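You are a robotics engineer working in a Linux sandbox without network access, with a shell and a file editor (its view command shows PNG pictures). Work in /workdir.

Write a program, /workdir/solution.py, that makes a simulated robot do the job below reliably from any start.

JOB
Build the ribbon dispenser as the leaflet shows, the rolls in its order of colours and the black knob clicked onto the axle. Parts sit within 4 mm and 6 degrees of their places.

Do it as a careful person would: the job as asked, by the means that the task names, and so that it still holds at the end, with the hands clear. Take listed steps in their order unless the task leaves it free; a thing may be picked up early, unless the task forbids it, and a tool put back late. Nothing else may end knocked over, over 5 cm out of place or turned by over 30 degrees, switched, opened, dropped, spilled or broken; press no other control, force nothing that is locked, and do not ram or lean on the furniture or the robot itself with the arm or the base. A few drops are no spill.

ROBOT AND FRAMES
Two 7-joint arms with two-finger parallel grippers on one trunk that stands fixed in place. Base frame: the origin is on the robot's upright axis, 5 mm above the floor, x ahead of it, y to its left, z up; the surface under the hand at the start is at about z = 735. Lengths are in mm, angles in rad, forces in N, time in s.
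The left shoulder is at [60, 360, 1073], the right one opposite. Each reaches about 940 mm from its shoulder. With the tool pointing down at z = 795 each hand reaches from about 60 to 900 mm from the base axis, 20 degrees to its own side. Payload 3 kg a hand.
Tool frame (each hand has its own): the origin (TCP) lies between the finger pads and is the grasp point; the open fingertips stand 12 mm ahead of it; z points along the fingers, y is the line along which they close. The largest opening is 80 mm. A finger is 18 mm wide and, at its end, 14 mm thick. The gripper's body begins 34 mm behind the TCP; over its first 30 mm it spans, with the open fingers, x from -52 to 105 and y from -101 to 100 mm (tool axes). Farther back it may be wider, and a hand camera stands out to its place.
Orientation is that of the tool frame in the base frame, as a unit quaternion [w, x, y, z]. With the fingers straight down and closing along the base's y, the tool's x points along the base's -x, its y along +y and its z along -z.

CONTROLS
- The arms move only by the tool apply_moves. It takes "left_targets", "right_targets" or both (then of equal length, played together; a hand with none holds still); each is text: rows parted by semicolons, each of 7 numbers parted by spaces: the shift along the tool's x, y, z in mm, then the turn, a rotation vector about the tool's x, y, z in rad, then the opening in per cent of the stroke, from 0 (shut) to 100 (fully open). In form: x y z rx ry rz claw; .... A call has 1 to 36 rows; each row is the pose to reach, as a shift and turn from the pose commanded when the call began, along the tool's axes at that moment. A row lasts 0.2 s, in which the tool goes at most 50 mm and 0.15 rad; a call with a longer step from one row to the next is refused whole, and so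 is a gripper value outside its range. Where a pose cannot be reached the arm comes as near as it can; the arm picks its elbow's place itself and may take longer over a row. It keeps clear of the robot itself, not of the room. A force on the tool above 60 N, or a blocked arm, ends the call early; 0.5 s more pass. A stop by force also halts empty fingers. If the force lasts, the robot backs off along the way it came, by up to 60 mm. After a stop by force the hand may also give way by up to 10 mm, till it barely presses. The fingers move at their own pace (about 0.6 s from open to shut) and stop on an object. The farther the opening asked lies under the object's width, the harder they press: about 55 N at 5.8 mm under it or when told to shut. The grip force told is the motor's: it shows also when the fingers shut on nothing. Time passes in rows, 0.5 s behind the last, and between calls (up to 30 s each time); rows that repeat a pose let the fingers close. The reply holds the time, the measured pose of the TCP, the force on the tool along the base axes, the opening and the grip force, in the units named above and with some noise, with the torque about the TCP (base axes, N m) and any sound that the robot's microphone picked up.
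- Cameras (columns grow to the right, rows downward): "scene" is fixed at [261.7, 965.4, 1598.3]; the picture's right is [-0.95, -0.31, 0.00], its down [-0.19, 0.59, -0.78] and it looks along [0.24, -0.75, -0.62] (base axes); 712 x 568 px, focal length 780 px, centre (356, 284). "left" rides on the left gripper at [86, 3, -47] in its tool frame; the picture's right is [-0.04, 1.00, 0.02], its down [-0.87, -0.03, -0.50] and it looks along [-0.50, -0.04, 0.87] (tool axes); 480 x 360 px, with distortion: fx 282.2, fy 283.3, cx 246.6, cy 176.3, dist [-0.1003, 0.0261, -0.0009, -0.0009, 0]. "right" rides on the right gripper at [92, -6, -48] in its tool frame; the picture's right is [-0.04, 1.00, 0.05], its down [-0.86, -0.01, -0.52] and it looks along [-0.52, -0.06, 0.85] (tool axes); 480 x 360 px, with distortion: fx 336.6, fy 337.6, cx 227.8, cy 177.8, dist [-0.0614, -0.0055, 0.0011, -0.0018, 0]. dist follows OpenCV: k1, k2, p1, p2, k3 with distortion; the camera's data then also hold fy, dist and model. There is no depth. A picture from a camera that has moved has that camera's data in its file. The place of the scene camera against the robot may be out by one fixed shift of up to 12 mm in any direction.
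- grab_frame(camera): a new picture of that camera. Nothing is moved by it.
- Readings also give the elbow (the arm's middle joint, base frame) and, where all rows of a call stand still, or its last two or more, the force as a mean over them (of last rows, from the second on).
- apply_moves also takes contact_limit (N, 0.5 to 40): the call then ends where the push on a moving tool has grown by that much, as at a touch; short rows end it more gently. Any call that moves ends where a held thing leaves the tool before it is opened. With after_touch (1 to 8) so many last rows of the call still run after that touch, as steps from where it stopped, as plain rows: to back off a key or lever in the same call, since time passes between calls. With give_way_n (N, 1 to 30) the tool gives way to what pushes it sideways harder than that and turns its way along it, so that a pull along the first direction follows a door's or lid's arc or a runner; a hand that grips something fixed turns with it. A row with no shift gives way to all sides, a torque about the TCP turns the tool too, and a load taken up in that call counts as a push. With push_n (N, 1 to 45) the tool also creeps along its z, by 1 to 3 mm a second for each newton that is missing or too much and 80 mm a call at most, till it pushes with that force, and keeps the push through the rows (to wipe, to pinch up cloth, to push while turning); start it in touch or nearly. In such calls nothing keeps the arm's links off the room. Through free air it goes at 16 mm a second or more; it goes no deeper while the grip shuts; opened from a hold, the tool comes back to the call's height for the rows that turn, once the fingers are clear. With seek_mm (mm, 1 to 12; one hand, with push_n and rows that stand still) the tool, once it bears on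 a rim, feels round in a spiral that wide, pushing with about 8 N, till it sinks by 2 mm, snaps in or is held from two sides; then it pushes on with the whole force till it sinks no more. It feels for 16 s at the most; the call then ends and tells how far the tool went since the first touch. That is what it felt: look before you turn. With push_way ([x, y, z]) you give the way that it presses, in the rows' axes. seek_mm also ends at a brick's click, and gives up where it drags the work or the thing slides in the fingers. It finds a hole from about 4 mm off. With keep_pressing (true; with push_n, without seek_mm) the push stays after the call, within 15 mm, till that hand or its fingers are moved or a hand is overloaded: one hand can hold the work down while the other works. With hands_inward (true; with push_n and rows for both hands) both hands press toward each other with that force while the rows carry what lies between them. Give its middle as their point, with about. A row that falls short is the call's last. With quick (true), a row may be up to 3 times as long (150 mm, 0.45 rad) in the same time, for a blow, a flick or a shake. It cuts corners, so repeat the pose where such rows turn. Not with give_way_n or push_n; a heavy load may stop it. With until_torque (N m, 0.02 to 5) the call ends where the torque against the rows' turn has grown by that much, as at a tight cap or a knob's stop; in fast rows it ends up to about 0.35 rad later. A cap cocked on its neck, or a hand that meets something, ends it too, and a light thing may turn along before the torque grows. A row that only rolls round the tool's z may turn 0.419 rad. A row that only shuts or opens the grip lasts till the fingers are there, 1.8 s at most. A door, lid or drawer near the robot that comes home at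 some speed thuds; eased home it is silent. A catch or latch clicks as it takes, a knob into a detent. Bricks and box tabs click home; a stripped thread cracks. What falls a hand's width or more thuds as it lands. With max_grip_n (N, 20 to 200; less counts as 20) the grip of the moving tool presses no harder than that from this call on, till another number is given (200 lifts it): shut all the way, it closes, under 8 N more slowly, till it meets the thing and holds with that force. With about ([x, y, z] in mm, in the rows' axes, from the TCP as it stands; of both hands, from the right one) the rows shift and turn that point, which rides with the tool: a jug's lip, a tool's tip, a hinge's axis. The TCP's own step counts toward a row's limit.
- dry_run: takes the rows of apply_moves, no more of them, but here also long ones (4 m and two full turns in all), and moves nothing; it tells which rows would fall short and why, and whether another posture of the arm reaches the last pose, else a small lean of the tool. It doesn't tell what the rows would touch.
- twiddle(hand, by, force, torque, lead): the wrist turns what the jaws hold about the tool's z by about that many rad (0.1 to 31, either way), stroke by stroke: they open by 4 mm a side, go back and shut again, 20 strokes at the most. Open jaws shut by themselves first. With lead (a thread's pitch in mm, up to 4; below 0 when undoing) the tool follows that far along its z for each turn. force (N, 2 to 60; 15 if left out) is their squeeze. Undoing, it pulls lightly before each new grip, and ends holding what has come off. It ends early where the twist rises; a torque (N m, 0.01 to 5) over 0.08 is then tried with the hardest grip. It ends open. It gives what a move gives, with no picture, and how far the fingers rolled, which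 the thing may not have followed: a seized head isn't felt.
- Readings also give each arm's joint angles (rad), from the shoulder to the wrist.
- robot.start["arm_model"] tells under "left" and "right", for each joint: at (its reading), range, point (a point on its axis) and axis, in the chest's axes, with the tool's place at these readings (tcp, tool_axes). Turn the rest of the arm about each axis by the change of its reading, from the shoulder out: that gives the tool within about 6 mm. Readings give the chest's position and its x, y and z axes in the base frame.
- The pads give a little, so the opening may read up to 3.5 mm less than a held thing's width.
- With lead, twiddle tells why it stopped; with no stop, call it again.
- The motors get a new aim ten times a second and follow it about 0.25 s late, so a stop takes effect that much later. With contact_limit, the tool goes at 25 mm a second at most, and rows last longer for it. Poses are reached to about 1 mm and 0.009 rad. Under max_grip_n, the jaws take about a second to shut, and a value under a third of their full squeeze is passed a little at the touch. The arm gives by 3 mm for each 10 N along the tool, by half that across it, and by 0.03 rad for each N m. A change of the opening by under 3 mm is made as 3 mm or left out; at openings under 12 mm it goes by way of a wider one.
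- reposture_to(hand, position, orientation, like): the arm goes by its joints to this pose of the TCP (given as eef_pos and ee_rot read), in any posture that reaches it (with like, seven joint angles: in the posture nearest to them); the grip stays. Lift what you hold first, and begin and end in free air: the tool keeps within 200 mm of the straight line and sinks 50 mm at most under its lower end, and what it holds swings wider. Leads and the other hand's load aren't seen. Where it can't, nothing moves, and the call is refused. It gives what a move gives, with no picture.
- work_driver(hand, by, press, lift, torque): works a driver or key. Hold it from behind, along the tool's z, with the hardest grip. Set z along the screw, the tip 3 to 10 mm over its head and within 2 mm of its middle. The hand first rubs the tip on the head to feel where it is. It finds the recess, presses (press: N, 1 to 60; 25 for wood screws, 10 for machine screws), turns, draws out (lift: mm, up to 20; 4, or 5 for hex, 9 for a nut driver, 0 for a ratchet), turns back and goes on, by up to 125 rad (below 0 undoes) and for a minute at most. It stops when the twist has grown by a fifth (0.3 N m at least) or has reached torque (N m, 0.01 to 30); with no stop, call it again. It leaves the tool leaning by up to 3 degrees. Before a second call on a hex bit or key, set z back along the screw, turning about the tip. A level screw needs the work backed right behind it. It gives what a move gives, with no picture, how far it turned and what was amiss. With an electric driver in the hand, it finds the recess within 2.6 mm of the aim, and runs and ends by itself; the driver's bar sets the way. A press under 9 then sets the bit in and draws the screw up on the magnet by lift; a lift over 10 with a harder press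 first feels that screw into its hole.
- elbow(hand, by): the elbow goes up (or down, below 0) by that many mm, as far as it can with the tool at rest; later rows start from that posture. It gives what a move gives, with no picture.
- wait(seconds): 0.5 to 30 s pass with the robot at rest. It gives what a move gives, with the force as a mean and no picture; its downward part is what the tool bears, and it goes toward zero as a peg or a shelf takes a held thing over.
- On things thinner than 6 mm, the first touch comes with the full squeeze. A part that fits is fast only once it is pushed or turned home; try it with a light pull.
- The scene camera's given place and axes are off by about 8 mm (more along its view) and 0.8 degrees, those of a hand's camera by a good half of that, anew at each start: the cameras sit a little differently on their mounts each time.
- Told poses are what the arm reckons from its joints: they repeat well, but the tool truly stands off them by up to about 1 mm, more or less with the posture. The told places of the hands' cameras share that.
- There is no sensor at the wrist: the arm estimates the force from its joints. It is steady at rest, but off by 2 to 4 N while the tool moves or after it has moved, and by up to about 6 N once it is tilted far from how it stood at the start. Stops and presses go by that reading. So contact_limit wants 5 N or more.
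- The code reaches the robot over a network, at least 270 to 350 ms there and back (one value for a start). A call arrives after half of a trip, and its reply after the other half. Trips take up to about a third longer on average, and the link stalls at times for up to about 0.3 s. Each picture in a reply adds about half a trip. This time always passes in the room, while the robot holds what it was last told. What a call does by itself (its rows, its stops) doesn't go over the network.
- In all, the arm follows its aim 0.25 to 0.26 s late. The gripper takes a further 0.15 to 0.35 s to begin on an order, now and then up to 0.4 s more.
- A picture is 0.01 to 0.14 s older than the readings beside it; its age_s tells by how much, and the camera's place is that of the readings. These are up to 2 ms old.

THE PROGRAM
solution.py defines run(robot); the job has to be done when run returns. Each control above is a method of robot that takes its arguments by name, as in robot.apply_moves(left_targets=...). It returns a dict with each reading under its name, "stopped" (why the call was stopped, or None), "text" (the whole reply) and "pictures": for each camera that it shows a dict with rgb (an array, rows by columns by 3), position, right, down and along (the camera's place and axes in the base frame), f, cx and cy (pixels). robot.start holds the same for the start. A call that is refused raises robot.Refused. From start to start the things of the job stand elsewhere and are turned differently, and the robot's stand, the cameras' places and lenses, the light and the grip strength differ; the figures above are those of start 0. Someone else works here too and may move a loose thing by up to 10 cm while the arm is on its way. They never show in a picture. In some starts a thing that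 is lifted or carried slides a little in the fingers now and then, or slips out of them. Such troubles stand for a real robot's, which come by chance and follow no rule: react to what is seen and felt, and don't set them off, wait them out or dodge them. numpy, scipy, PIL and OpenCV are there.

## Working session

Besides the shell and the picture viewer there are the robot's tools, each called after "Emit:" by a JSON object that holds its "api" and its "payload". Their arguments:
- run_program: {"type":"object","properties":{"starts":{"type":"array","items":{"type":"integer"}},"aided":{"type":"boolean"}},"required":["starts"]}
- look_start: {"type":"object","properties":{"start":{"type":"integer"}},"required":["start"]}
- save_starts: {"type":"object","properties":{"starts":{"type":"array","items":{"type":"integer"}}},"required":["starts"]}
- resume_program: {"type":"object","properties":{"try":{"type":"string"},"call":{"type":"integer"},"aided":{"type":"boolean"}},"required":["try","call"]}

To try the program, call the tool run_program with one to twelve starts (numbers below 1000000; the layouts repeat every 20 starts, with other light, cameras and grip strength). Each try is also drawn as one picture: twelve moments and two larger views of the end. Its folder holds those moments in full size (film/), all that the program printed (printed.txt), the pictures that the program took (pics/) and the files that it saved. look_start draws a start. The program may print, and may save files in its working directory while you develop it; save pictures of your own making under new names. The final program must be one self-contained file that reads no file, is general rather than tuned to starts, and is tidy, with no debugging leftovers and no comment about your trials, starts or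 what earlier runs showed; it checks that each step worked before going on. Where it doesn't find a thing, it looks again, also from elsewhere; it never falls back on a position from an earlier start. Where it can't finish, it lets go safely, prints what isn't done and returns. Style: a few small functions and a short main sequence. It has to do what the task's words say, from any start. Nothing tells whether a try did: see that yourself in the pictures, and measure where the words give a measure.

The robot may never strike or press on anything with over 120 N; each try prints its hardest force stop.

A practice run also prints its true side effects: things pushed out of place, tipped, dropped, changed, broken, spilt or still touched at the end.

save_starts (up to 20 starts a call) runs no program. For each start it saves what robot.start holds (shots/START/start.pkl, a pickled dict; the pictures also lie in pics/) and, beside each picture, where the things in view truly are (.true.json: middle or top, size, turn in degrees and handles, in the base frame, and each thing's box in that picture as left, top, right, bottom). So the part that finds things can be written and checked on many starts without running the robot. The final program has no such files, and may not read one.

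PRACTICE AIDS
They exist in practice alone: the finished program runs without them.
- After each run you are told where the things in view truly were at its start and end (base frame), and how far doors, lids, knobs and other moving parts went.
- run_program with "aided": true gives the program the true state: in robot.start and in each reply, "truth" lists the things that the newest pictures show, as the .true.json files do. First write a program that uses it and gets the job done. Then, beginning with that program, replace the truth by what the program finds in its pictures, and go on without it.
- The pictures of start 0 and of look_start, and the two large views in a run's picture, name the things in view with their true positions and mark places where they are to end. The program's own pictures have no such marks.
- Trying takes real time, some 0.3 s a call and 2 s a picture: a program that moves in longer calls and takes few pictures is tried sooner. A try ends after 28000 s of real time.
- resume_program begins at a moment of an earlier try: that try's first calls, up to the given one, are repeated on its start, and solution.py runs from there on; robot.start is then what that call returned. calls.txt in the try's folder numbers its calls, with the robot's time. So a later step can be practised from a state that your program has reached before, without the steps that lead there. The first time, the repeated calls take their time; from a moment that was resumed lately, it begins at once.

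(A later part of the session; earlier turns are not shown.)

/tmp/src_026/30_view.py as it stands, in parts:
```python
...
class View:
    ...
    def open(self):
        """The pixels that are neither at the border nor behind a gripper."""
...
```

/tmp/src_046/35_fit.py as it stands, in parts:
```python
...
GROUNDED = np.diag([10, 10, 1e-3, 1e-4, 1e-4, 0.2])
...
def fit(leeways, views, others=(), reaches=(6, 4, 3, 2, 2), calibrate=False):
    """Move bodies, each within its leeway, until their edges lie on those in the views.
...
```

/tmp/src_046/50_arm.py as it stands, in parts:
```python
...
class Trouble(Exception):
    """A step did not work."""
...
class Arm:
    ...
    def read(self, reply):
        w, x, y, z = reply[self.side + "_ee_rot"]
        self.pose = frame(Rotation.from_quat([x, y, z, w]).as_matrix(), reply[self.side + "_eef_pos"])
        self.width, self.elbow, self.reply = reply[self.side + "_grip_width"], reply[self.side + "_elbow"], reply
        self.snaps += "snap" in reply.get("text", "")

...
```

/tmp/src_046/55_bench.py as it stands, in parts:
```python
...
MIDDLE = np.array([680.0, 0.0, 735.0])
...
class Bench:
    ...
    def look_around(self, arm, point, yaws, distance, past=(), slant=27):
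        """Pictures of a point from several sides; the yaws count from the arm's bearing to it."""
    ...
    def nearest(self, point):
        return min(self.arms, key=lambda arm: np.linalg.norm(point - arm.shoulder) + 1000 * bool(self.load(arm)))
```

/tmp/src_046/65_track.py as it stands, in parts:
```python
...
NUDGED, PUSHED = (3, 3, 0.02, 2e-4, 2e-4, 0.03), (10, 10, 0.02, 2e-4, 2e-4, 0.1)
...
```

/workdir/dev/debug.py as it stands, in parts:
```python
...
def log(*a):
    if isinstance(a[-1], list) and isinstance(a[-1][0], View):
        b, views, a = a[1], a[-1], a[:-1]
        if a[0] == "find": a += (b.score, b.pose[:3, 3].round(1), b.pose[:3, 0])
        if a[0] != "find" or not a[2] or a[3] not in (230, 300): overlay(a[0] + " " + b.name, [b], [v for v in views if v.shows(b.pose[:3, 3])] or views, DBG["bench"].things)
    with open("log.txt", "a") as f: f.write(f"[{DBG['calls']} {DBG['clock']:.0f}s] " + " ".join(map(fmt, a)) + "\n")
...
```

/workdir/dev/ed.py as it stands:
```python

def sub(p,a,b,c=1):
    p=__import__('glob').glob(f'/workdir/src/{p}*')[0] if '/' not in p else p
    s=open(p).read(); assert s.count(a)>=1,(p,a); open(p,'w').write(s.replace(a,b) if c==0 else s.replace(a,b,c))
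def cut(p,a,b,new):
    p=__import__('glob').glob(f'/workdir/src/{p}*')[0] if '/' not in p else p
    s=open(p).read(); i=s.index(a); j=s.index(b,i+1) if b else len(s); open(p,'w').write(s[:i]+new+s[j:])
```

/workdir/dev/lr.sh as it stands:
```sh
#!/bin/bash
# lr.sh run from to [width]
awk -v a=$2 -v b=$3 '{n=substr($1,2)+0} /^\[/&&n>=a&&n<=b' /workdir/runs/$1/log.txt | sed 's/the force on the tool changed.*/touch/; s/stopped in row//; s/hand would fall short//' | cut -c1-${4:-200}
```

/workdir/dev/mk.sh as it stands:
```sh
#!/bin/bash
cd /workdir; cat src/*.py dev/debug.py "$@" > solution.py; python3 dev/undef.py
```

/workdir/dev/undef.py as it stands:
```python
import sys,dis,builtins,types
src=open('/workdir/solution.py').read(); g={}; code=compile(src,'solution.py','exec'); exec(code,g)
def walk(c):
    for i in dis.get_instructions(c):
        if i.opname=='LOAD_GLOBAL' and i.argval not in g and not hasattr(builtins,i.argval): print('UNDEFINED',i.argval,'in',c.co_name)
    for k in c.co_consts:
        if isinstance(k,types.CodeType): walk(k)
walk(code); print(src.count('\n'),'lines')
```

```bash
cd /workdir && cat src/65_track.py src/60_survey.py
```

```text
# ---------------------------------------------------------------- keeping track of parts

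# By how much a body may have moved: lying, along the room's axes; held, along the tool's.
NUDGED, PUSHED = (3, 3, 0.02, 2e-4, 2e-4, 0.03), (10, 10, 0.02, 2e-4, 2e-4, 0.1)
FIRM, SLID = (0.15, 0.15, 0.15, 0.003, 0.003, 0.003), (6, 0.1, 10, 0.002, 0.25, 0.002)


def follow(bench, body, views):
    """Fit a body near its supposed pose, or farther off if that is clearly better; false if it does not show."""
    before = body.pose
    pivot, near, far = (body.holder.pose, FIRM, SLID) if body.held else (shift(*before[:3, 3]), NUDGED, PUSHED)
    axes, origin = np.split((inv(before) @ pivot)[:3], [3], axis=1)
    about_pivot = np.block([[axes, np.cross(origin, axes, axis=0)], [0 * axes, axes]])
    spread = np.linspace(0.1, 1.2, 3000)[:, None] * far
    moves = np.array([twist(six) for six in np.random.default_rng(0).normal(0, spread)])
    locate(body, pivot @ moves @ inv(pivot) @ before, views, about_pivot * far, bench.things)
    least = 0.55 if body is bench.base else 0.4
    doubt = 0.1 + 0.15 * body.held * ramp(gap(pivot, body.pose @ inv(before) @ pivot)[0], 10, 25)
    trials = [(least, before), (body.support - doubt if body.support > 0.6 else 0, body.pose)]
    body.pose = before
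    fit({body: about_pivot * near}, views, bench.things)
    log("   follow", body, trials[1][0], between(before, trials[1][1]))
    borne_out, pose = max(*trials, (body.support, body.pose), key=lambda trial: trial[0])
    body.pose = before @ twist(between(before, pose) * [1, 1, 1, not body.round, 1, 1])
    return borne_out > least


def at_seat(bench, part, short):
    """The pose of a part that is so many mm short of its seat."""
    return bench.base.pose @ shift(*(-short * part.way_in)) @ part.seat


def shortfall(bench, part):
    return -between(at_seat(bench, part, 0), part.pose)[:3] @ part.way_in


def entered(bench, part):
    short = shortfall(bench, part)
    return part is not bench.base and abs(short) < part.lead and gap(at_seat(bench, part, short), part.pose)[0] < 10


def inspect(bench, part):
    """Look whether a part sits in its place, or else how far short of it; false if it is not in the dispenser."""
    shorts = np.unique(np.maximum(shortfall(bench, part) + np.arange(-16, 17, 4), 0))
    point, trials = carry(at_seat(bench, part, np.median(shorts)), part.landmark), []
    part.pass_to(bench.base)
    views = bench.look_around(bench.nearest(point), point, (-40, 40), 170, bench.besides(part))
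    if not follow(bench, bench.base, views):
        raise Trouble("the base is not where it was seen")
    for short, leeway, favour in [(0, np.diag(FIRM) * 2, 0.1), *[(short, LOOSE / 4, 0) for short in shorts]]:
        part.pose = at_seat(bench, part, short)
        fit({part: leeway}, views, bench.things, (4, 3, 2, 2))
        trials.append((part.support + favour - max(short - shorts[0], 0) / 200, part.pose))
    borne_out, part.pose = max(trials, key=lambda trial: trial[0])
    off = between(part.seat, part.offset) * [1, 1, 1, not part.round, 1, 1]
    log("check", part, bench.base.support, off, [round(float(t[0]), 2) for t in trials], views)
    seated = borne_out > 0.55 and np.linalg.norm(off[:3]) < 3.5 and np.degrees(np.linalg.norm(off[3:])) < 5.5
    part.offset, part.done = part.seat if seated else part.offset, seated and not part.needs_snap
    return borne_out > 0.55


def seek(bench, part):
    """Look closely at a part: where it was thought to be first, then farther and farther off."""
    def found_from(distance, radius):
        spot = np.r_[carry(part.pose, 0.4 * part.landmark)[:2], bench.table + 25]
        views = bench.look_around(bench.nearest(spot), spot, (-75, 0, 75), distance, bench.besides(part))
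        for board in bench.boards:
            if np.linalg.norm(board.pose[:3, 3] - spot) < 200:
                follow(bench, board, views)
        return find(bench, part, views, radius, part.rests)

    part.pass_to(None)
    if not found_from(180, 25):
        for radius in (0, 300, 600):
            if (not radius or find(bench, part, sweep(bench, radius / 8), radius, part.rests)) and found_from(290, 150):
                break
        else:
            raise Trouble(f"the {part.name} was not found")
        found_from(180, 25)
    if isinstance(part, Knob) and hole_is_behind(bench, part):
        part.pose = part.pose @ HALF_TURN
    part.settle(bench.relief(part))


def hole_is_behind(bench, knob):
    """Look at one end of the knob; true if its hole is at the other end than supposed."""
    axis, centre = knob.pose[:3, 0], knob.pose[:3, 3]
    view = bench.look(bench.nearest(centre), centre, [e * axis - 1.1 * Z for e in BOTH], past=bench.besides(knob))
    end = np.sign((view.pose[:3, 3] - centre) @ axis)
    rings = [carry(knob.pose @ spin, bench.scale * np.array([(8.5 * end, 2, 0), (8.5 * end, 7, 0)])) for spin in SPINS]
    middle, around = view.image.mean(2)[view.index(view.project(rings))].T
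    log("   hole", end, unit(view.pose[:3, 3] - centre) @ axis, middle.min() / np.median(around))
    return (middle.min() < 0.6 * np.median(around)) != (end > 0)


def find_again(bench, part):
    if not part.held and not (entered(bench, part) and inspect(bench, part)):
        seek(bench, part)


def take_stock(bench):
    """Look over the whole table, and find anew whatever is no longer where it was."""
    views = sweep(bench)
    for thing in bench.things:
        if not thing.held and thing is not bench.base and support(thing, views, bench.things) < 0.3:
            with contextlib.suppress(Trouble):
                find_again(bench, thing) if isinstance(thing, Part) else find_fixture(bench, thing, views)


# ---------------------------------------------------------------- finding things

OVERVIEWS = ((450, 365, 1100, 5), (640, 365, 1060, 10), (640, 110, 1060, 10), (560, 60, 1060, -25), (450, 110, 1100, 5))
FAR_OFF, GIVING_WAY = 1000, 0.6
PRINTED_ROLLS = np.linspace([(26.5, 208.5, 0), (26.5, 77.5, 0)], [(70.8, 198.7, 0), (71, 66.5, 0)], 6)


def sweep(bench, aside=0):
    """Pictures of the whole table from high above."""
    views = []
    bench.park(*bench.arms)
    for arm in bench.arms:
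        for x, y, z, lean in () if bench.load(arm) else OVERVIEWS:
            arm.go(shift(x - aside / 2, y * arm.sign, z) @ aimed(arm.sign * aside * (y - 200) / 600, lean))
            views.append(bench.picture(arm))
        bench.park(arm)
    return views


def find(bench, body, views, radius, rests=(SAME,), heights=(0, 6, 6, 12)):
    """Search the views for a body within a radius of where it was thought to be; true if the match is sound."""
    count, random = int(np.clip(0.7 * radius ** 2 * len(rests), 3000, 150000)), np.random.default_rng(0)
    ground = Relief([] if isinstance(body, Base) else bench.besides(body), bench.table + min(heights))
    before, seeds = body.pose, np.array(rests)[random.integers(len(rests), size=count)]
    seeds[:, :3, :3] = Rotation.from_rotvec(random.uniform(0, 2 * np.pi, (count, 1)) * Z).as_matrix() @ seeds[:, :3, :3]
    seeds[:, :2, 3] = before[:2, 3] + random.uniform(-radius, radius, (count, 2))
    seeds[:, 2, 3] = bench.table + random.choice(heights, count) - (seeds[:, 2, :3] @ body.shape.corners.T).min(1)
    seeds[:, 2, 3] -= ground.misfit(seeds, body.shape, 11)
    for view in views:
        view.explain(bench.besides(body))
    locate(body, seeds, views, body.leeway, bench.things, ground)
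    sound = body.support + body.score > 0.82 and body.support * body.score > 0.14
    log("find", body, sound, radius, views)
    if not sound:
        body.pose = before
    elif body not in bench.things:
        bench.things.append(body)
    return sound


def find_fixture(bench, body, views, heights=(0,)):
    """Find one of the large things, looking again from elsewhere if need be."""
    for aside in (0, 60, 120):
        if find(bench, body, sweep(bench, aside) if aside else views, 300 + aside, heights=heights):
            return body
    raise Trouble(f"the {body.name} was not found")


def find_walls(bench, views):
    """Find the table's edge on each side, well beyond the things on it; a wall is taken to stand there."""
    corners = np.vstack([thing.corners for thing in bench.things if thing is not bench.leaflet])
    for arm in bench.arms:
        lines = [shift(700, y * arm.sign, bench.table) @ turn(Z, angle)
                 for y in range(FAR_OFF, 480, -3) for angle in np.linspace(-12, 12, 49)]
        lines = [line for line in lines if (arm.sign * carry(inv(line), corners)[:, 1]).max() < -140] or lines[:1]
        points, sums = np.array([carry(line, np.c_[-200:301:10] * X) for line in lines]), np.zeros((2, len(lines)))
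        for view in views:
            pixels = view.project(points)
            at = view.index(pixels)
            edge = view.edge_maps[1][(direction_of(np.gradient(pixels, axis=1)), *at)]
            sums += (edge * view.usable[at]).sum(1), view.usable[at].sum(1)
        arm.wall = lines[np.argmax(np.maximum(sums[0] / (sums[1] + 15), 0.4))]
        log("wall", arm.wall[1, 3], heading(arm.wall[:, 0]), (sums[0] / (sums[1] + 15)).max())


def measure_base(bench, views):
    """Find the base and the leaflet; the base tells the table's height, the kit's size and the cameras' errors."""
    scale = 0.96
    rough = find_fixture(bench, Fixture("base", base_shape().scaled(scale), MIDDLE), views, range(-15, 25))
    bench.table, centre = rough.pose[2, 3], rough.pose[:3, 3]
    bench.leaflet = Fixture("leaflet", leaflet_shape(), MIDDLE + 300 * X)
    find_fixture(bench, bench.leaflet, views[3::5], (-12, -6, 0, 6))
    find_walls(bench, views)
    views = [view for view in views if view.shows(centre)]
    for arm in bench.arms:
        views += bench.look_around(arm, centre, (-90, -30, 30, 90), 170, slant=42)
        views += bench.look_around(arm, centre, (80, 0, -80), 170, slant=15)
    scale *= calibrate(rough, views)
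    if rough.support < 0.7:
        raise Trouble("the pictures of the base do not agree")
    with contextlib.suppress(Trouble):
        rough.pose = shift(z=feel_height(bench, rough.pose @ shift(0, -44 * scale, FLOOR_Z * scale))) @ rough.pose
        scale *= fit({rough: GROUNDED}, views, reaches=(4, 3, 3, 2, 2), calibrate=True)
    bench.base = bench.things[0] = Base(scale)
    bench.base.pose, bench.table, bench.scale = rough.pose, rough.pose[2, 3], scale


def feel_height(bench, spot):
    """How much higher than it was seen a level spot lies, from a light touch of the shut fingers."""
    arm = bench.nearest(spot[:3, 3])
    tool = min((spot @ shift(z=FINGERTIP) @ aimed(yaw) for yaw in (-90, 90)), key=arm.strain)
    bench.park(arm.other)
    hover(bench, arm, tool)
    rises = []
    for limit in (6, 7, 9):
        arm.opening = 0
        arm.move(shift(z=8) @ tool, stride=0.4, contact_limit=TOUCH)
        touched = not arm.move(shift(z=-8) @ tool, stride=0.03, contact_limit=limit)
        rise = arm.pose[2, 3] - tool[2, 3] - GIVING_WAY
        arm.move(bench.above(tool))
        arm.opening = STROKE
        log("felt", rise)
        if touched and (abs(rise) < 3.5 or any(abs(rise - earlier) < 0.6 for earlier in rises)):
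            return rise
        rises.append(rise)
    raise Trouble("the base was not felt where it was seen")


def survey(bench):
    """Find the things on the table; returns the parts in the order in which the leaflet adds them."""
    bench.things = []
    for arm in bench.arms:
        arm.camera.error, arm.missed = np.zeros(6), []
    views = sweep(bench)
    measure_base(bench, views)
    scale = bench.scale
    bench.boards = [find_fixture(bench, Fixture("board", shape.scaled(scale), MIDDLE + 300 * side * Y), views)
                    for shape, side in ((roll_board_shape(), 1), (parts_board_shape(), -1))]
    find_walls(bench, views)
    rolls = [Roll(scale, colour, pocket) for pocket, colour in enumerate(read_leaflet(bench, views))]
    cheeks, rest = [Cheek(scale, end) for end in BOTH], [Axle(scale), Knob(scale), Rail(scale)]
    for board, parts in zip(bench.boards, (rolls, rest[::-1] + cheeks)):
        find_on_board(bench, board, parts, views)
    return cheeks + rolls[::-1] + rest


def find_on_board(bench, board, parts, views):
    centre = board.pose[:3, 3]
    views = [view for view in views if view.shows(centre)][:2]
    for yaws in ((-60, 0, 60), (-110, -30, 30, 110)):
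        missing = [part for part in parts if part not in bench.things]
        close = bench.look_around(bench.nearest(centre), centre, yaws, 290) if missing else []
        for part in missing:
            part.holder, part.offset = board, SAME
            if find(bench, part, close + views, 230, part.rests[:1]):
                part.settle(bench.relief(part))


def read_leaflet(bench, views):
    """The colours of the rolls from left to right, once two close pictures agree on them."""
    fit({bench.leaflet: LOOSE}, views)
    orders = []
    for arm, slant in itertools.chain(zip(bench.arms, (0, 0)), zip(bench.arms, (0.4, -0.4))):
        sheet = bench.leaflet.pose @ SHEET
        bench.park(arm.other)
        view = bench.look(arm, carry(sheet, (50, 160, 0)), [slant * sheet[:3, 0] - sheet[:3, 2]], 270)
        orders.append(printed_order(view, sheet))
        if orders.count(orders[-1]) > 1:
            return orders[-1]
    raise Trouble("the leaflet's order of colours could not be read")


def printed_order(view, sheet):
    readings = []
    for du, dv in itertools.product(range(-3, 4), (-2, 0, 2)):
        pixels = np.float32(view.project(carry(sheet @ shift(du, dv), PRINTED_ROLLS)))
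        hue = cv2.cvtColor(cv2.remap(view.image, pixels, None, cv2.INTER_LINEAR), cv2.COLOR_RGB2HSV)[..., 0]
        misfit = np.transpose([np.minimum(hue_match(hue, name), 60).sum(1) for name in HUES])
        pockets, colours = linear_sum_assignment(misfit)
        readings.append((misfit[pockets, colours].sum(), list(colours)))
    return min(readings)[1]
```

```bash
cd /workdir && cat src/35_fit.py src/55_bench.py
```

```text
# ---------------------------------------------------------------- fitting shapes to pictures

# A leeway's columns are the shifts and turns, in a body's own axes, by which it may be off.
LOOSE = np.diag([10, 10, 10, 0.2, 0.2, 0.2])
LEVEL = np.diag([10, 10, 10, 1e-4, 1e-4, 0.2])
GROUNDED = np.diag([10, 10, 1e-3, 1e-4, 1e-4, 0.2])
MOUNT_ERROR = np.diag([4, 4, 7, 0.01, 0.01, 0.01])
SWAY = np.diag([0.3, 0.3, 0.3, 0.001, 0.001, 0.001])


def likeness(shape, poses, views, level, count):
    """How well a shape matches the views at each of many poses, from 0 to 1."""
    edges, patches, materials = shape.samples(count), np.float32(shape.spots[:, :6]), shape.spots[:, 6].astype(int)
    kinds = np.float32(materials[:, None] == np.unique(materials))
    sums, colours = np.zeros((2, len(poses))), np.zeros((2, len(poses), kinds.shape[1]))
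    for view in views:
        shown = np.flatnonzero(view.shows(poses[:, :3, 3]))
        for some in np.array_split(shown, len(shown) * count // 60000 + 1):
            local = np.float32(inv(view.pose) @ poses[some])
            axes, origin = np.ascontiguousarray(local[:, :3, :3].transpose(0, 2, 1)), local[:, None, :3, 3]
            eye = -(axes * origin).sum(2)
            points, facing = outline(edges, eye)
            points, along = points @ axes + origin, edges[:, 3:6] @ axes
            direction = direction_of(along[..., :2] * points[..., 2:] - points[..., :2] * along[..., 2:])
            at = view.index(view.lens(points))
            seen = facing & view.usable[at]
            fresh = np.float32(seen & ~view.explained[(direction, *at)])
            sums[:, some] += (view.edge_maps[level][(direction, *at)] * fresh).sum(1), (seen + fresh).sum(1) / 2
            at = view.index(view.lens(patches[:, :3] @ axes + origin))
            slant = eye @ patches[:, 3:].T - 0.3 * np.outer(np.linalg.norm(eye, axis=1), patches[:, 3:].any(1))
            seen = (slant >= 0) & view.usable[at]
            colours[:, some] += (view.materials[(materials, *at)] * seen) @ kinds, seen @ kinds
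    coloured = colours[0].sum(1) / (colours[1].sum(1) + 0.1 * len(patches))
    none_lacking = ramp((colours[0] + 1) / (colours[1] + 1), 0.1, 0.5).min(1)
    return sums[0] / (sums[1] + 0.2 * count) * coloured * none_lacking


def search(shape, seeds, views, leeway, ground):
    """The few poses, near any of the seeds and on the ground if one is given, at which a shape matches best."""
    random = np.random.default_rng(0)
    extent = np.ptp(shape.corners, axis=0)
    poses, scores = seeds, likeness(shape, seeds, views, 0, 40)
    for step, (keep, size) in enumerate(((400, 1), (150, 0.7), (60, 0.5), (30, 0.3), (15, 0.2), (8, 0.1))):
        parents = distinct(poses, scores, keep, extent.max())
        poses = np.repeat(parents, 5000 // (1 + step) // len(parents), axis=0)
        noise = random.normal(0, [0.6, 0.6, 0.6, 0.4, 0.4, 0.4], (len(poses), 6)) @ leeway.T
        noise *= size * random.uniform(0.2, 1.5, (len(poses), 1))
        noise[::5, 0] *= max(1, extent[0] / 35)
        if ground:
            noise[::2, 3:] = poses[::2, 2, :3] * noise[::2, 5:]
            poses[::7, :2, :3] *= -1
        poses[:, :3, 3] += np.einsum("nij,nj->ni", poses[:, :3, :3], noise[:, :3])
        poses[:, :3, :3] = poses[:, :3, :3] @ Rotation.from_rotvec(noise[:, 3:]).as_matrix()
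        poses = np.concatenate([parents, poses])
        poses[:, 2, 3] -= ground.misfit(poses, shape, 2 + 10 * size) if ground else 0
        scores = likeness(shape, poses, views, int(step > 1), 90 + 40 * step)
    return distinct(poses, scores, 4, extent.max())


def distinct(poses, scores, count, extent):
    """The best poses, leaving out those next to a better one and not taking too many from one place."""
    best = np.argsort(-scores)[:count * 20 + 2000]
    poses, scores, kept = poses[best], scores[best] + 1e-9, []
    while len(kept) < count and scores.any():
        kept.append(poses[np.argmax(scores)])
        turned, apart = np.linalg.norm(poses[:, :3, ::3] - kept[-1][:3, ::3], axis=1).T
        scores = scores * ((apart > 6) | (turned * extent > 12)) * np.exp(-1.2 / count * (apart < 25 + extent / 2))
    return np.array(kept)


def sight(body, view, others, reach):
    """A body's visible edge points in a view: where, their pull per mm, their miss in pixels, their weight."""
    points, edges = view.visible(body, others)
    off_the_ground = (points[:, 2] > body.corners[:, 2].min() + 1.2) | (edges[:, 13] != WOOD) | body.held
    points, edges = points[off_the_ground], edges[off_the_ground]
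    if not len(points):
        return points, points, np.zeros(0), np.zeros(0)
    pixels = view.project(points)
    per_mm = np.stack([view.project(points + 0.01 * axis) - pixels for axis in (X, Y, Z)], axis=2) / 0.01
    along = np.einsum("nij,nj->ni", per_mm, edges[:, 3:6] @ body.pose[:3, :3].T)
    outward = unit(along)[:, ::-1] * [1, -1]
    inside = view.project(carry(body.pose, edges[:, :3] - 0.5 * (edges[:, 6:9] + edges[:, 9:12])))
    outward *= np.where(((pixels - inside) * outward).sum(1, keepdims=True) < 0, -1, 1)
    miss, weight = view.find_edges(pixels, unit(along), outward, edges[:, 13], reach)
    return points, np.einsum("ni,nij->nj", outward, per_mm), miss, weight


def leverage(pose, points, pull):
    """How the points' pixels follow a small shift and turn of a frame, in its own axes."""
    return np.c_[pull @ pose[:3, :3], np.cross(points - pose[:3, 3], pull) @ pose[:3, :3]]


def fit(leeways, views, others=(), reaches=(6, 4, 3, 2, 2), calibrate=False):
    """Move bodies, each within its leeway, until their edges lie on those in the views.

    Each view may sway a little. To calibrate, the cameras' errors and the bodies' size are found as
    well; the factor by which the size changed is returned.
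    """
    cameras = list({view.camera: None for view in views}) if calibrate else []
    slots = {item: slice(6 * i, 6 * i + 6) for i, item in enumerate([*leeways, *views, *cameras])}
    state = np.concatenate([np.zeros(6 * len(leeways)), *[v.sway for v in views], *[c.error for c in cameras], [0]])
    starts = {body: (body.pose, body.shape) for body in leeways}
    spread = block_diag(*leeways.values(), *[SWAY] * len(views), *[MOUNT_ERROR] * len(cameras), 0.05)
    prior = inv(spread @ spread.T)
    for reach in reaches:
        sightings = []
        for view, body in itertools.product(views, leeways):
            points, pull, miss, weight = sight(body, view, {*others, *leeways} - {body}, reach)
            row = np.zeros((len(points), len(state)))
            row[:, slots[body]] = leverage(body.pose, points, pull)
            row[:, slots[view]] = -leverage(view.pose, points, pull)
            if calibrate:
                row[:, slots[view.camera]] = row[:, slots[view]]
                row[:, -1] = (pull * (points - body.pose[:3, 3])).sum(1)
            sightings.append((row, miss, weight))
        state = state + robust_step(*map(np.concatenate, zip(*sightings)), prior, state, reach)
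        for body, (pose, shape) in starts.items():
            body.pose, body.shape = pose @ twist(state[slots[body]]), shape.scaled(1 + state[-1])
        for view in views:
            view.sway = state[slots[view]]
        for camera in cameras:
            camera.error = state[slots[camera]]
    for body in leeways:
        body.support = support(body, views, {*others, *leeways} - {body})
    for view in views:
        view.sway = np.zeros(6)
    return 1 + state[-1]


def robust_step(rows, miss, weight, prior, state, reach):
    """A least-squares step that gives little heed to edges which lie far off the rest."""
    step = np.zeros(len(state))
    for scale in np.linspace(0.8, 0.3, 6) * reach:
        heed = weight / (1 + ((miss - rows @ step) / scale) ** 2) ** 2
        step = np.linalg.solve(rows.T @ (rows * heed[:, None]) + prior, rows.T @ (heed * miss) - prior @ state)
    return step


def support(body, views, others):
    """The share of a body's visible edges that the views bear out."""
    _, pull, miss, weight = (np.concatenate(column) for column in zip(*[sight(body, v, others, 2.5) for v in views]))
    near = np.abs(miss) < np.maximum(1, 0.5 * np.linalg.norm(pull, axis=1))
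    return np.sum(near * np.minimum(2 * weight, 1)) / (len(miss) + 5) / body.shape.clarity


def locate(body, seeds, views, leeway, others=(), ground=None):
    """Put a body at the pose, near any of the seeds, that the views bear out best; a long one is also tried shifted."""
    def trial(pose):
        body.pose = pose
        fit({body: leeway}, views, others, (4, 3, 2, 2))
        possible = not (ground and ground.misfit(body.pose[None], body.shape, 3.5)[0])
        return body.pose, body.support, likeness(body.shape, body.pose[None], views, 1, 300)[0] * possible

    def best(*trials):
        return max(trials, key=lambda tried: tried[1] * tried[2])

    found = best(*map(trial, search(body.shape, seeds, views, leeway, ground)))
    if np.ptp(body.shape.corners[:, 0]) > 100:
        shifted = found[0] @ np.array([shift(x) for x in range(-45, 46) if abs(x) > 2])
        found = best(found, *map(trial, distinct(shifted, likeness(body.shape, shifted, views, 1, 400), 2, 0)))
    body.pose, body.support, body.score = found


def calibrate(body, views):
    """Find the cameras' errors from many views of one body; returns the body's change of size."""
    for view in views:
        alone = Body(body.shape)
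        locate(alone, body.pose[None], [view], LEVEL)
        if gap(alone.pose, body.pose)[1] < 10:
            view.sway = between(view.pose, body.pose @ inv(alone.pose) @ view.pose)
    return fit({body: LEVEL}, views, reaches=(4, 4, 3, 3, 2, 2), calibrate=True)


# ---------------------------------------------------------------- moving about over the table

MIDDLE = np.array([680.0, 0.0, 735.0])
HEADROOM = 112.0


class Relief:
    """The height of the things on the table, on a grid of 1 mm."""

    corner, size = np.array([150, -900]), np.array([1200, 1800])

    def __init__(self, bodies, floor):
        self.heights = np.full(self.size, floor, np.float32)
        for body in bodies:
            for planes, corners in zip(body.shape.planes, np.split(body.corners, body.shape.breaks)):
                self.add(planes @ inv(body.pose), corners[:, :2] - self.corner)

    def add(self, planes, corners):
        (x0, y0), (x1, y1) = np.clip([corners.min(0), corners.max(0) + 1], 0, self.size).astype(int)
        cells = np.moveaxis(np.mgrid[x0:x1, y0:y1], 0, 2) + self.corner
        slope = planes[:, 2] + 1e-9
        crossing = -(cells @ planes[:, :2].T + planes[:, 3]) / slope
        top, bottom = crossing[..., slope > 0].min(2), crossing[..., slope < 0].max(2)
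        self.heights[x0:x1, y0:y1] = np.maximum(self.heights[x0:x1, y0:y1], top * (top > bottom))

    def grown(self, margin):
        new = copy.copy(self)
        new.heights = (cv2.dilate if margin > 0 else cv2.erode)(self.heights, np.ones([2 * abs(margin) + 1] * 2))
        return new

    def roomy(self):
        return self.grown(3)

    def wide(self):
        return self.grown(10)

    def vast(self):
        return self.grown(70)

    def lean(self):
        return self.grown(-3)

    def gaps(self, poses, points):
        """How high points are above the relief, for each of many poses."""
        x, y, z = (np.float32(poses[:, k, :3]) @ points.T + np.float32(poses[:, k, 3:]) for k in range(3))
        cells = [np.clip(v + (0.5 - c), 0, n - 1).astype(np.int32) for v, c, n in zip((x, y), self.corner, self.size)]
        return z - self.heights[tuple(cells)]

    def misfit(self, poses, shape, slack):
        """By how much more than the slack a shape would float above the relief or, below 0, be sunk in it."""
        points = np.vstack([shape.samples(50)[:, :3], shape.samples(9)[:, :3] / 4])
        sunk = np.minimum(self.lean.gaps(poses, points).min(1) + slack, 0)
        return sunk + np.maximum(self.roomy.gaps(poses, points).min(1) - slack - 40, 0)

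    def clears(self, poses, points, least=0.0):
        clear = np.ones(len(poses), bool)
        for some in np.split(points, range(84, len(points), 400)):
            clear[clear] = self.gaps(poses[clear], some).min(1) >= least
        return clear


class Bench:
    """The two arms and what is known of the things before them."""

    def __init__(self, robot):
        self.robot = robot
        self.arms = self.left, self.right = Arm(robot, "left"), Arm(robot, "right")
        self.left.other, self.right.other = self.right, self.left
        self.things, self.table, self.scale = [], MIDDLE[2], 1.0
        self.base, self.leaflet, self.boards = None, None, []

    def load(self, arm):
        return next((thing for thing in self.things if thing.holder is arm), None)

    def besides(self, *bodies):
        return [thing for thing in self.things if thing not in bodies and thing.holder not in filter(None, bodies)]

    def relief(self, part):
        return Relief(self.besides(part), self.table)

    def airspace(self, arm):
        """What an arm has to stay above on its way: the level of all parts, the leaflet, the other hand."""
        tall = [thing for thing in self.besides(self.load(arm)) if thing.corners[:, 2].max() > self.table + HEADROOM]
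        return Relief(tall + [arm.other.hand()], self.table + HEADROOM).grown(22)

    def bulk(self, arm):
        """Points on an arm's hand and on what it holds."""
        part = self.load(arm)
        points = hand_shape(STROKE).edges[::8, :3]
        return np.float32(np.vstack([points, carry(part.offset, part.points[::3])]) if part else points)

    def above(self, pose, height=130):
        return shift(z=max(0, self.table + height - pose[2, 3])) @ pose

    def travel(self, arm, target, *onward):
        """Take an arm up, across and down to a pose, provided that it can also go on from there."""
        for way in itertools.islice(self.routes(arm, target), 3):
            if arm.reaches(*way, *onward):
                arm.go(*way)
                return arm.tuck_in()
        arm.missed += [target, *onward]
        raise Trouble(f"the {arm.side} arm found no way")

    def routes(self, arm, target):
        """The lowest clear way to a pose, then ways that swing nearer to the robot."""
        airspace, bulk = self.airspace(arm), self.bulk(arm)
        for back in (0, 120, 240):
            for height in (130, 160, 200, 260, 340):
                up, over = self.above(arm.aim, height), self.above(target, height)
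                way = [up, *[shift(-back * ramp(pose[0, 3], 350, 750)) @ pose for pose in (up, over) if back], over]
                if airspace.clears(np.array(arm.way(way, 0.5)[len(arm.way([up], 0.5)):]), bulk).all():
                    yield way + [target]
                    break

    def park(self, *arms):
        """Take arms home; one that holds something waits over the table, so that nothing can fall to the floor."""
        for arm in arms:
            if self.load(arm):
                board = self.boards[self.arms.index(arm)]
                wait = shift(board.pose[0, 3], HOME_Y * arm.sign, self.table + 190) @ aimed(0)
                arm.move(*next(self.routes(arm, wait), [self.above(arm.aim, 190)]))
            elif gap(arm.aim, arm.home)[0] > 5:
                ways = itertools.chain(self.routes(arm, arm.porch), self.routes(arm, arm.home))
                arm.move(*next(ways, [self.above(arm.aim, 300)]))
                if arm.pose[2, 3] > self.table + HEADROOM + 70:
                    arm.reposture(arm.home, arm.posture)

    def picture(self, arm):
        picture = self.robot.grab_frame(camera=arm.side)["pictures"][arm.side]
        return View(picture, arm.camera, [arm.hand(3), arm.other.hand(3)])

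    def look(self, arm, point, directions, distance=170, past=(), unlike=()):
        """Take a picture of a point, about along one of the directions, past some bodies, unlike other directions."""
        turns = [aimed(yaw, lean) for yaw in range(0, 360, 15) for lean in (-40, -28, -15, 0, 15, 30)]
        aims = [inv(shift(*carry(arm.camera.mount, np.array([0, -0.1, 1]) * (distance + more))))
                for more in (0, 40, 90, 150, 250)]
        poses = (shift(*point) @ np.array(turns)[:, None] @ np.array(aims)).reshape(-1, 4, 4)
        sights = point - (poses @ arm.camera.mount)[:, :3, 3]
        cost = (arm.strain(poses) + np.linalg.norm(sights, axis=1) / 60
                + 3 * np.arccos(0.999 * (unit(sights) @ unit(np.array(directions)).T).max(1))
                + 2 * sum(ramp(unit(sights) @ unit(direction), 0.92, 1) for direction in unlike)
                + 10 * sum(body.hides(point, point - sights) for body in past)
                + 20 * ramp(arm.sign * (poses[:, 1] - arm.other.pose[1]) @ [0, 0, -180, 1], 280, 200))
        cost[~self.airspace(arm).clears(poses, self.bulk(arm), 5)] = np.inf
        for choice in np.argsort(cost)[:min(6, np.isfinite(cost).sum())]:
            with contextlib.suppress(Trouble):
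                self.travel(arm, poses[choice])
                return self.picture(arm)
        raise Trouble(f"the {arm.side} arm found no place to look from")

    def look_around(self, arm, point, yaws, distance, past=(), slant=27):
        """Pictures of a point from several sides; the yaws count from the arm's bearing to it."""
        self.park(arm.other)
        bearing, views = heading(point - arm.shoulder), []
        for yaw in yaws:
            unlike = [point - view.pose[:3, 3] for view in views] + [-Z] * (slant > 20)
            views.append(self.look(arm, point, [aimed(bearing + yaw, -slant)[:3, 2]], distance, past, unlike))
        return views

    def nearest(self, point):
        return min(self.arms, key=lambda arm: np.linalg.norm(point - arm.shoulder) + 1000 * bool(self.load(arm)))
```

```bash
cd /workdir && python3 - <<'E'
exec(open('/workdir/dev/ed.py').read())
sub('60','''        scale *= fit({rough: GROUNDED}, views, reaches=(4, 3, 3, 2, 2), calibrate=True)
''','''        scale *= fit({rough: GROUNDED}, views, reaches=(4, 3, 3, 2, 2), calibrate=True)
    fit({rough: np.diag(NUDGED)}, bench.look_around(bench.nearest(centre), centre, (0,), 170))
    log("after feel", rough)
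    if rough.support < 0.6:
        raise Trouble("the base was moved while it was measured")
''')
sub('60','''    bench.things = []
    for arm''','''    bench.things, bench.table = [], MIDDLE[2]
    for arm''')
E
dev/lr.sh 046_start146 570 640 200; echo; dev/lr.sh 045_start156 540 600 200
```

```text
[574 1200s] grip knob s0.82 e[0.8 1.  0.2] 19.50
[588 1226s]    follow board s0.97 0.87 [-0.7  0.3 -0.  -0.  -0.   0.1]
[588 1226s] find knob s0.84 e[-0.4 -0.5  0.2] True 25 0.51 [ 572.6 -249.5  752.2] [-0.52 -0.86  0.02]
[591 1234s]    hole 1.00 0.67 0.01
[591 1234s] plan knob w21 l(575,-246,758 y-121 l-25 d698 r-45)>l(624,133,775 y-115 l-25 d541 r-65)
[597 1247s]    follow knob s0.89 e[1.  1.3 1.2] 0.79 [-2.4  0.3 -0.   0.  -0.   0.3]
[597 1247s] pick knob s0.89 e[1.  1.3 1.2] (2.32 0.11)
[601 1256s] TROUBLE the fingers did not close on the knob
[614 1275s] find base s0.90 e[-0.2  0.2 -1.1] True 25 0.29 [582.6  43.  736. ] [-0.42 -0.91  0.  ]
[626 1296s]    follow board s0.97 0.87 [-0.1 -0.  -0.  -0.  -0.  -0. ]
[626 1296s] find knob s0.44 e[-5.2  2.6  6.1] False 25 0.33 [ 600.8 -305.4  758.1] [-0.49 -0.81 -0.32]
[636 1316s]    follow board s0.94 0.84 [ 0.1 -0.6 -0.  -0.  -0.  -0. ]
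[636 1316s] find knob s0.85 e[-1.9 -0.2 -0.1] True 150 0.42 [ 604.1 -308.2  751.9] [0.75 0.66 0.01]

[548 1169s]    follow base s0.81 e[-0.1 -0.6 -0.1] 0.71 [ 0.6  0.8 -0.   0.  -0.   0.1]
[548 1169s] check axle s0.31 e[0.6 0.3 0.6] 0.81 [ 0.1 -0.2 -0.2  0.   0.4 -0.4] [1.02, 0.79, 0.57, 0.44, 0.5, 0.23]
[551 1178s] checkpoint
[560 1189s]    follow board s0.95 0 [-119.5    0.2   -0.    -0.     0.    -0.1]
[560 1189s] find knob s0.92 e[ 0.  -0.6 -0.1] True 25 0.48 [ 753.  -363.6  738.9] [-0.   -0.02 -1.  ]
[563 1195s]    hole -1.00 -0.96 0.99
[563 1195s] plan knob w21 r(749,-362,746 y-30 l-25 d559 r-90)>r(720,-145,749 y90 l48 d693 r8) via
[566 1204s]    follow knob s0.90 e[ 0.5 -0.2 -0.1] 0.80 [-0.  -0.  -0.6  3.6 -0.  -0. ]
[566 1204s] pick knob s0.90 e[ 0.5 -0.2 -0.1] (0.58 0.00)
[570 1213s] TROUBLE the fingers did not close on the knob
[583 1231s] find base s0.82 e[ 0.1 -0.4 -0.3] True 25 0.28 [ 552.5 -128.7  730.9] [ 0.49 -0.87  0.  ]
[592 1248s]    follow board s0.95 0 [-119.4    0.1   -0.    -0.     0.    -0.1]
[592 1248s] find knob s0.91 e[ 0.1 -1.  -0.2] True 25 0.64 [ 756.1 -415.   738.8] [ 0.   -0.02 -1.  ]
[595 1254s]    hole -1.00 -0.96 0.96
[598 1262s] checkpoint
[598 1262s] plan knob w21 r(757,-411,746 y79 l48 d671 r15)>r(625,-47,749 y-150 l-25 d661 r136) via
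```

```bash
cd /workdir && diff /tmp/src_046/60_survey.py src/60_survey.py; cat dev/final.sh; grep -h felt runs/04*/log.txt | awk '{print $NF}' | sort -n | tr '\n' ' '
```

```text
83a84,87
>     fit({rough: np.diag(NUDGED)}, bench.look_around(bench.nearest(centre), centre, (0,), 170))
>     log("after feel", rough)
>     if rough.support < 0.6:
>         raise Trouble("the base was moved while it was measured")
111c115
<     bench.things = []
---
>     bench.things, bench.table = [], MIDDLE[2]
#!/bin/bash
cd /workdir; cat src/*.py | grep -vE '^\s*(log|checkpoint)\(' | python3 -c "import sys; print(sys.stdin.read().rstrip())" > solution.py; python3 dev/undef.py; wc -l solution.py; awk 'length>120{print FILENAME": "FNR": "length": "$0}' solution.py
-0.71 -0.19 -0.14 -0.09 -0.07 -0.05 0.00 0.02 0.11 0.15 0.21 0.32 0.35 0.36 0.43 0.48 0.51 0.55 0.61 0.89 0.99 1.09 1.57 18.96 19.46 
```

```bash
cd /workdir && dev/mk.sh
```

```text
2090 lines
```

Emit:
{"api": "run_program", "payload": {"starts": [148,160,161,162,164,165], "aided": true}}

```text
start 148: the program ran to its end; ended at 1577 s after 795 calls; force stops 0; side effects: none; picture: runs/047_start148/film.png
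truly, at the start (base frame, mm): ribbon dispenser base middle [658.0, 66.0, 762.0], turned -150.0 degrees; ribbon roll middle [694.0, 290.0, 779.0], turned -35.0 degrees; ribbon roll middle [600.0, 385.0, 779.0], turned -16.0 degrees; ribbon roll middle [684.0, 241.0, 779.0], turned 109.0 degrees; ribbon roll middle [590.0, 336.0, 779.0], turned -16.0 degrees; ribbon roll middle [581.0, 287.0, 779.0], turned -18.0 degrees; ribbon roll middle [704.0, 339.0, 779.0], turned 171.0 degrees; wooden cheek middle [750.0, -119.0, 793.0], turned 103.0 degrees; wooden cheek middle [775.0, -170.0, 793.0], turned 107.0 degrees; steel axle middle [681.0, -188.0, 760.0], turned 39.0 degrees; wooden rail middle [547.0, -264.0, 760.0], turned 91.0 degrees; black end knob middle [625.0, -223.0, 761.0], turned 167.0 degrees; parts board middle [681.0, -184.0, 757.0], turned -77.0 degrees; parts board middle [640.0, 314.0, 760.0], turned -101.0 degrees
truly, at the end (base frame, mm): ribbon dispenser base middle [617.0, 74.0, 762.0], turned -74.0 degrees; ribbon roll middle [608.0, 136.0, 782.0], turned -164.0 degrees; ribbon roll middle [615.0, 112.0, 782.0], turned -164.0 degrees; ribbon roll middle [621.0, 88.0, 783.0], turned -164.0 degrees; ribbon roll middle [628.0, 64.0, 782.0], turned -164.0 degrees; ribbon roll middle [634.0, 41.0, 783.0], turned -164.0 degrees; ribbon roll middle [642.0, 16.0, 783.0], turned 16.0 degrees; wooden cheek middle [647.0, -2.0, 797.0], turned 106.0 degrees; wooden cheek middle [602.0, 156.0, 797.0], turned 106.0 degrees; steel axle middle [625.0, 76.0, 782.0], turned -164.0 degrees; wooden rail middle [624.0, 78.0, 832.0], turned 106.0 degrees; black end knob middle [598.0, 170.0, 782.0], turned -164.0 degrees; parts board middle [639.0, 314.0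, 760.0], turned -101.0 degrees
Trying again, as the axle did not go in.
The ribbon dispenser is built.

start 160: the program ran to its end; ended at 1851 s after 937 calls; force stops 0; side effects: none; picture: runs/047_start160/film.png
truly, at the start (base frame, mm): ribbon dispenser base middle [602.0, 1.0, 749.0], turned -5.0 degrees; ribbon roll middle [639.0, 200.0, 763.0], turned 11.0 degrees; ribbon roll middle [540.0, 291.0, 765.0], turned -144.0 degrees; ribbon roll middle [537.0, 340.0, 765.0], turned -148.0 degrees; ribbon roll middle [543.0, 243.0, 765.0], turned -144.0 degrees; ribbon roll middle [645.0, 322.0, 765.0], turned -144.0 degrees; ribbon roll middle [648.0, 274.0, 765.0], turned -148.0 degrees; wooden cheek middle [665.0, -319.0, 779.0], turned 74.0 degrees; wooden cheek middle [645.0, -390.0, 779.0], turned 74.0 degrees; steel axle middle [557.0, -339.0, 752.0], turned 164.0 degrees; wooden rail middle [445.0, -380.0, 750.0], turned -107.0 degrees; black end knob middle [584.0, -369.0, 748.0], turned -49.0 degrees; parts board middle [592.0, 283.0, 747.0], turned -86.0 degrees; parts board middle [576.0, -342.0, 744.0], turned -106.0 degrees
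truly, at the end (base frame, mm): ribbon dispenser base middle [614.0, -9.0, 749.0], turned -95.0 degrees; ribbon roll middle [627.0, 51.0, 768.0], turned 175.0 degrees; ribbon roll middle [625.0, 27.0, 769.0], turned 175.0 degrees; ribbon roll middle [623.0, 2.0, 769.0], turned -5.0 degrees; ribbon roll middle [621.0, -21.0, 769.0], turned 175.0 degrees; ribbon roll middle [619.0, -45.0, 769.0], turned -5.0 degrees; ribbon roll middle [616.0, -70.0, 769.0], turned -5.0 degrees; wooden cheek middle [629.0, 70.0, 782.0], turned 85.0 degrees; wooden cheek middle [615.0, -88.0, 782.0], turned 85.0 degrees; steel axle middle [622.0, -10.0, 768.0], turned 175.0 degrees; wooden rail middle [622.0, -8.0, 816.0], turned -95.0 degrees; black end knob middle [630.0, 84.0, 768.0], turned -5.0 degrees; parts board middle [577.0, -342.0, 744.0], turned -106.0 degrees; parts board middle [591.0, 283.0, 747.0], turned -86.0 degrees
Trying again, as the red roll was not found.
Trying again, as the fingers did not close on the knob.
Trying again, as the right arm fell short (stopped in row 2 (right hand): the arm was blocked; the commanded pose is now the measured one).
Trying again, as the right arm found no place to look from.
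The ribbon dispenser is built.

start 161: the program ran to its end; ended at 2256 s after 1121 calls; force stops 0; side effects: none; picture: runs/047_start161/film.png
truly, at the start (base frame, mm): ribbon dispenser base middle [622.0, -62.0, 745.0], turned -94.0 degrees; ribbon roll middle [572.0, 289.0, 762.0], turned -6.0 degrees; ribbon roll middle [673.0, 205.0, 762.0], turned -6.0 degrees; ribbon roll middle [678.0, 254.0, 762.0], turned -6.0 degrees; ribbon roll middle [568.0, 240.0, 762.0], turned -6.0 degrees; ribbon roll middle [668.0, 156.0, 762.0], turned -6.0 degrees; ribbon roll middle [563.0, 191.0, 762.0], turned -6.0 degrees; wooden cheek middle [713.0, -307.0, 776.0], turned 116.0 degrees; wooden cheek middle [749.0, -354.0, 776.0], turned 116.0 degrees; steel axle middle [639.0, -359.0, 748.0], turned -176.0 degrees; wooden rail middle [570.0, -438.0, 747.0], turned 115.0 degrees; black end knob middle [584.0, -241.0, 739.0], turned -9.0 degrees; parts board middle [665.0, -363.0, 741.0], turned -64.0 degrees; parts board middle [618.0, 223.0, 743.0], turned -96.0 degrees
truly, at the end (base frame, mm): ribbon dispenser base middle [617.0, -35.0, 745.0], turned -90.0 degrees; ribbon roll middle [624.0, 26.0, 766.0], turned 0.0 degrees; ribbon roll middle [624.0, 1.0, 766.0], turned 0.0 degrees; ribbon roll middle [624.0, -24.0, 766.0], turned 0.0 degrees; ribbon roll middle [624.0, -47.0, 766.0], turned 0.0 degrees; ribbon roll middle [624.0, -72.0, 766.0], turned 0.0 degrees; ribbon roll middle [624.0, -97.0, 766.0], turned 180.0 degrees; wooden cheek middle [625.0, 46.0, 780.0], turned 90.0 degrees; wooden cheek middle [624.0, -115.0, 780.0], turned 90.0 degrees; steel axle middle [624.0, -36.0, 765.0], turned 180.0 degrees; wooden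 rail middle [625.0, -35.0, 814.0], turned -90.0 degrees; black end knob middle [625.0, 60.0, 765.0], turned 0.0 degrees; parts board middle [620.0, 222.0, 743.0], turned -96.0 degrees; parts board middle [665.0, -363.0, 741.0], turned -64.0 degrees
Trying again, as the right arm fell short (stopped in row 5 (right hand): the held thing left the tool; the commanded pose is now the measured one).
Trying again, as the left cheek is not where it was seen.
Trying again, as no way was found to take the left cheek.
Trying again, as no way was found to take the left cheek.
Trying again, as no way was found to take the left cheek.
Trying again, as the left cheek is not home.
The ribbon dispenser is built.

start 162: the program ran to its end; ended at 1540 s after 805 calls; force stops 0; side effects: none; picture: runs/047_start162/film.png
truly, at the start (base frame, mm): ribbon dispenser base middle [712.0, 165.0, 763.0], turned 166.0 degrees; ribbon roll middle [738.0, 462.0, 781.0], turned 10.0 degrees; ribbon roll middle [750.0, 413.0, 781.0], turned -151.0 degrees; ribbon roll middle [637.0, 413.0, 781.0], turned 10.0 degrees; ribbon roll middle [648.0, 364.0, 781.0], turned 16.0 degrees; ribbon roll middle [625.0, 461.0, 781.0], turned -170.0 degrees; ribbon roll middle [761.0, 365.0, 781.0], turned -103.0 degrees; wooden cheek middle [813.0, -214.0, 795.0], turned 66.0 degrees; wooden cheek middle [782.0, -284.0, 795.0], turned 66.0 degrees; steel axle middle [699.0, -220.0, 767.0], turned 156.0 degrees; wooden rail middle [585.0, -151.0, 755.0], turned 62.0 degrees; black end knob middle [806.0, -173.0, 763.0], turned -153.0 degrees; parts board middle [719.0, -225.0, 759.0], turned -114.0 degrees; parts board middle [691.0, 412.0, 761.0], turned -77.0 degrees
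truly, at the end (base frame, mm): ribbon dispenser base middle [626.0, 84.0, 763.0], turned -90.0 degrees; ribbon roll middle [634.0, 146.0, 784.0], turned 0.0 degrees; ribbon roll middle [634.0, 120.0, 784.0], turned 0.0 degrees; ribbon roll middle [634.0, 96.0, 784.0], turned 0.0 degrees; ribbon roll middle [634.0, 71.0, 784.0], turned -180.0 degrees; ribbon roll middle [634.0, 46.0, 784.0], turned 0.0 degrees; ribbon roll middle [635.0, 22.0, 784.0], turned 0.0 degrees; wooden cheek middle [635.0, 2.0, 798.0], turned 91.0 degrees; wooden cheek middle [634.0, 166.0, 798.0], turned 90.0 degrees; steel axle middle [635.0, 83.0, 783.0], turned -180.0 degrees; wooden rail middle [635.0, 85.0, 833.0], turned 90.0 degrees; black end knob middle [634.0, 180.0, 783.0], turned -180.0 degrees; parts board middle [693.0, 413.0, 761.0], turned -77.0 degrees
Trying again, as no way was found to take the rail.
The ribbon dispenser is built.

start 164: the program ran to its end; ended at 1471 s after 698 calls; force stops 0; side effects: none; picture: runs/047_start164/film.png
truly, at the start (base frame, mm): ribbon dispenser base middle [724.0, -75.0, 763.0], turned -33.0 degrees; ribbon roll middle [802.0, 123.0, 780.0], turned 90.0 degrees; ribbon roll middle [691.0, 239.0, 780.0], turned 163.0 degrees; ribbon roll middle [798.0, 219.0, 780.0], turned -178.0 degrees; ribbon roll middle [693.0, 191.0, 780.0], turned 167.0 degrees; ribbon roll middle [800.0, 171.0, 780.0], turned 141.0 degrees; ribbon roll middle [695.0, 143.0, 780.0], turned 117.0 degrees; wooden cheek middle [870.0, -396.0, 793.0], turned 83.0 degrees; wooden cheek middle [861.0, -469.0, 793.0], turned 83.0 degrees; steel axle middle [783.0, -425.0, 762.0], turned 81.0 degrees; wooden rail middle [646.0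, -315.0, 755.0], turned -92.0 degrees; black end knob middle [796.0, -509.0, 763.0], turned -79.0 degrees; parts board middle [744.0, 181.0, 761.0], turned -88.0 degrees
truly, at the end (base frame, mm): ribbon dispenser base middle [676.0, -58.0, 763.0], turned -90.0 degrees; ribbon roll middle [683.0, 2.0, 783.0], turned 0.0 degrees; ribbon roll middle [683.0, -23.0, 783.0], turned 180.0 degrees; ribbon roll middle [683.0, -46.0, 783.0], turned 0.0 degrees; ribbon roll middle [683.0, -71.0, 783.0], turned 180.0 degrees; ribbon roll middle [683.0, -95.0, 783.0], turned 0.0 degrees; ribbon roll middle [683.0, -119.0, 783.0], turned 180.0 degrees; wooden cheek middle [684.0, 21.0, 797.0], turned 90.0 degrees; wooden cheek middle [684.0, -137.0, 797.0], turned 90.0 degrees; steel axle middle [685.0, -59.0, 782.0], turned 180.0 degrees; wooden rail middle [684.0, -57.0, 831.0], turned -90.0 degrees; black end knob middle [685.0, 35.0, 782.0], turned 0.0 degrees
The ribbon dispenser is built.

start 165: the program ran to its end; ended at 1481 s after 729 calls; force stops 0; side effects: none; picture: runs/047_start165/film.png
truly, at the start (base frame, mm): ribbon dispenser base middle [599.0, 157.0, 753.0], turned -142.0 degrees; ribbon roll middle [650.0, 361.0, 770.0], turned 7.0 degrees; ribbon roll middle [532.0, 420.0, 770.0], turned 7.0 degrees; ribbon roll middle [538.0, 371.0, 770.0], turned 7.0 degrees; ribbon roll middle [637.0, 459.0, 770.0], turned 7.0 degrees; ribbon roll middle [525.0, 470.0, 770.0], turned 7.0 degrees; ribbon roll middle [644.0, 410.0, 770.0], turned 7.0 degrees; wooden cheek middle [704.0, -226.0, 784.0], turned 85.0 degrees; wooden cheek middle [723.0, -279.0, 784.0], turned 92.0 degrees; steel axle middle [615.0, -251.0, 755.0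], turned -136.0 degrees; wooden rail middle [508.0, -119.0, 752.0], turned 83.0 degrees; black end knob middle [710.0, -178.0, 753.0], turned 59.0 degrees; parts board middle [585.0, 415.0, 751.0], turned -83.0 degrees; parts board middle [641.0, -252.0, 748.0], turned -88.0 degrees
truly, at the end (base frame, mm): ribbon dispenser base middle [616.0, 14.0, 753.0], turned -91.0 degrees; ribbon roll middle [624.0, 76.0, 774.0], turned -1.0 degrees; ribbon roll middle [624.0, 50.0, 774.0], turned -1.0 degrees; ribbon roll middle [624.0, 25.0, 774.0], turned -1.0 degrees; ribbon roll middle [623.0, 1.0, 774.0], turned -1.0 degrees; ribbon roll middle [623.0, -24.0, 774.0], turned -1.0 degrees; ribbon roll middle [623.0, -49.0, 774.0], turned -1.0 degrees; wooden cheek middle [624.0, 96.0, 788.0], turned 89.0 degrees; wooden cheek middle [623.0, -68.0, 788.0], turned 89.0 degrees; steel axle middle [624.0, 13.0, 773.0], turned 179.0 degrees; wooden rail middle [624.0, 15.0, 823.0], turned 90.0 degrees; black end knob middle [625.0, 110.0, 773.0], turned -1.0 degrees; parts board middle [584.0, 415.0, 751.0], turned -82.0 degrees; parts board middle [641.0, -252.0, 748.0], turned -88.0 degrees
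The ribbon dispenser is built.
```

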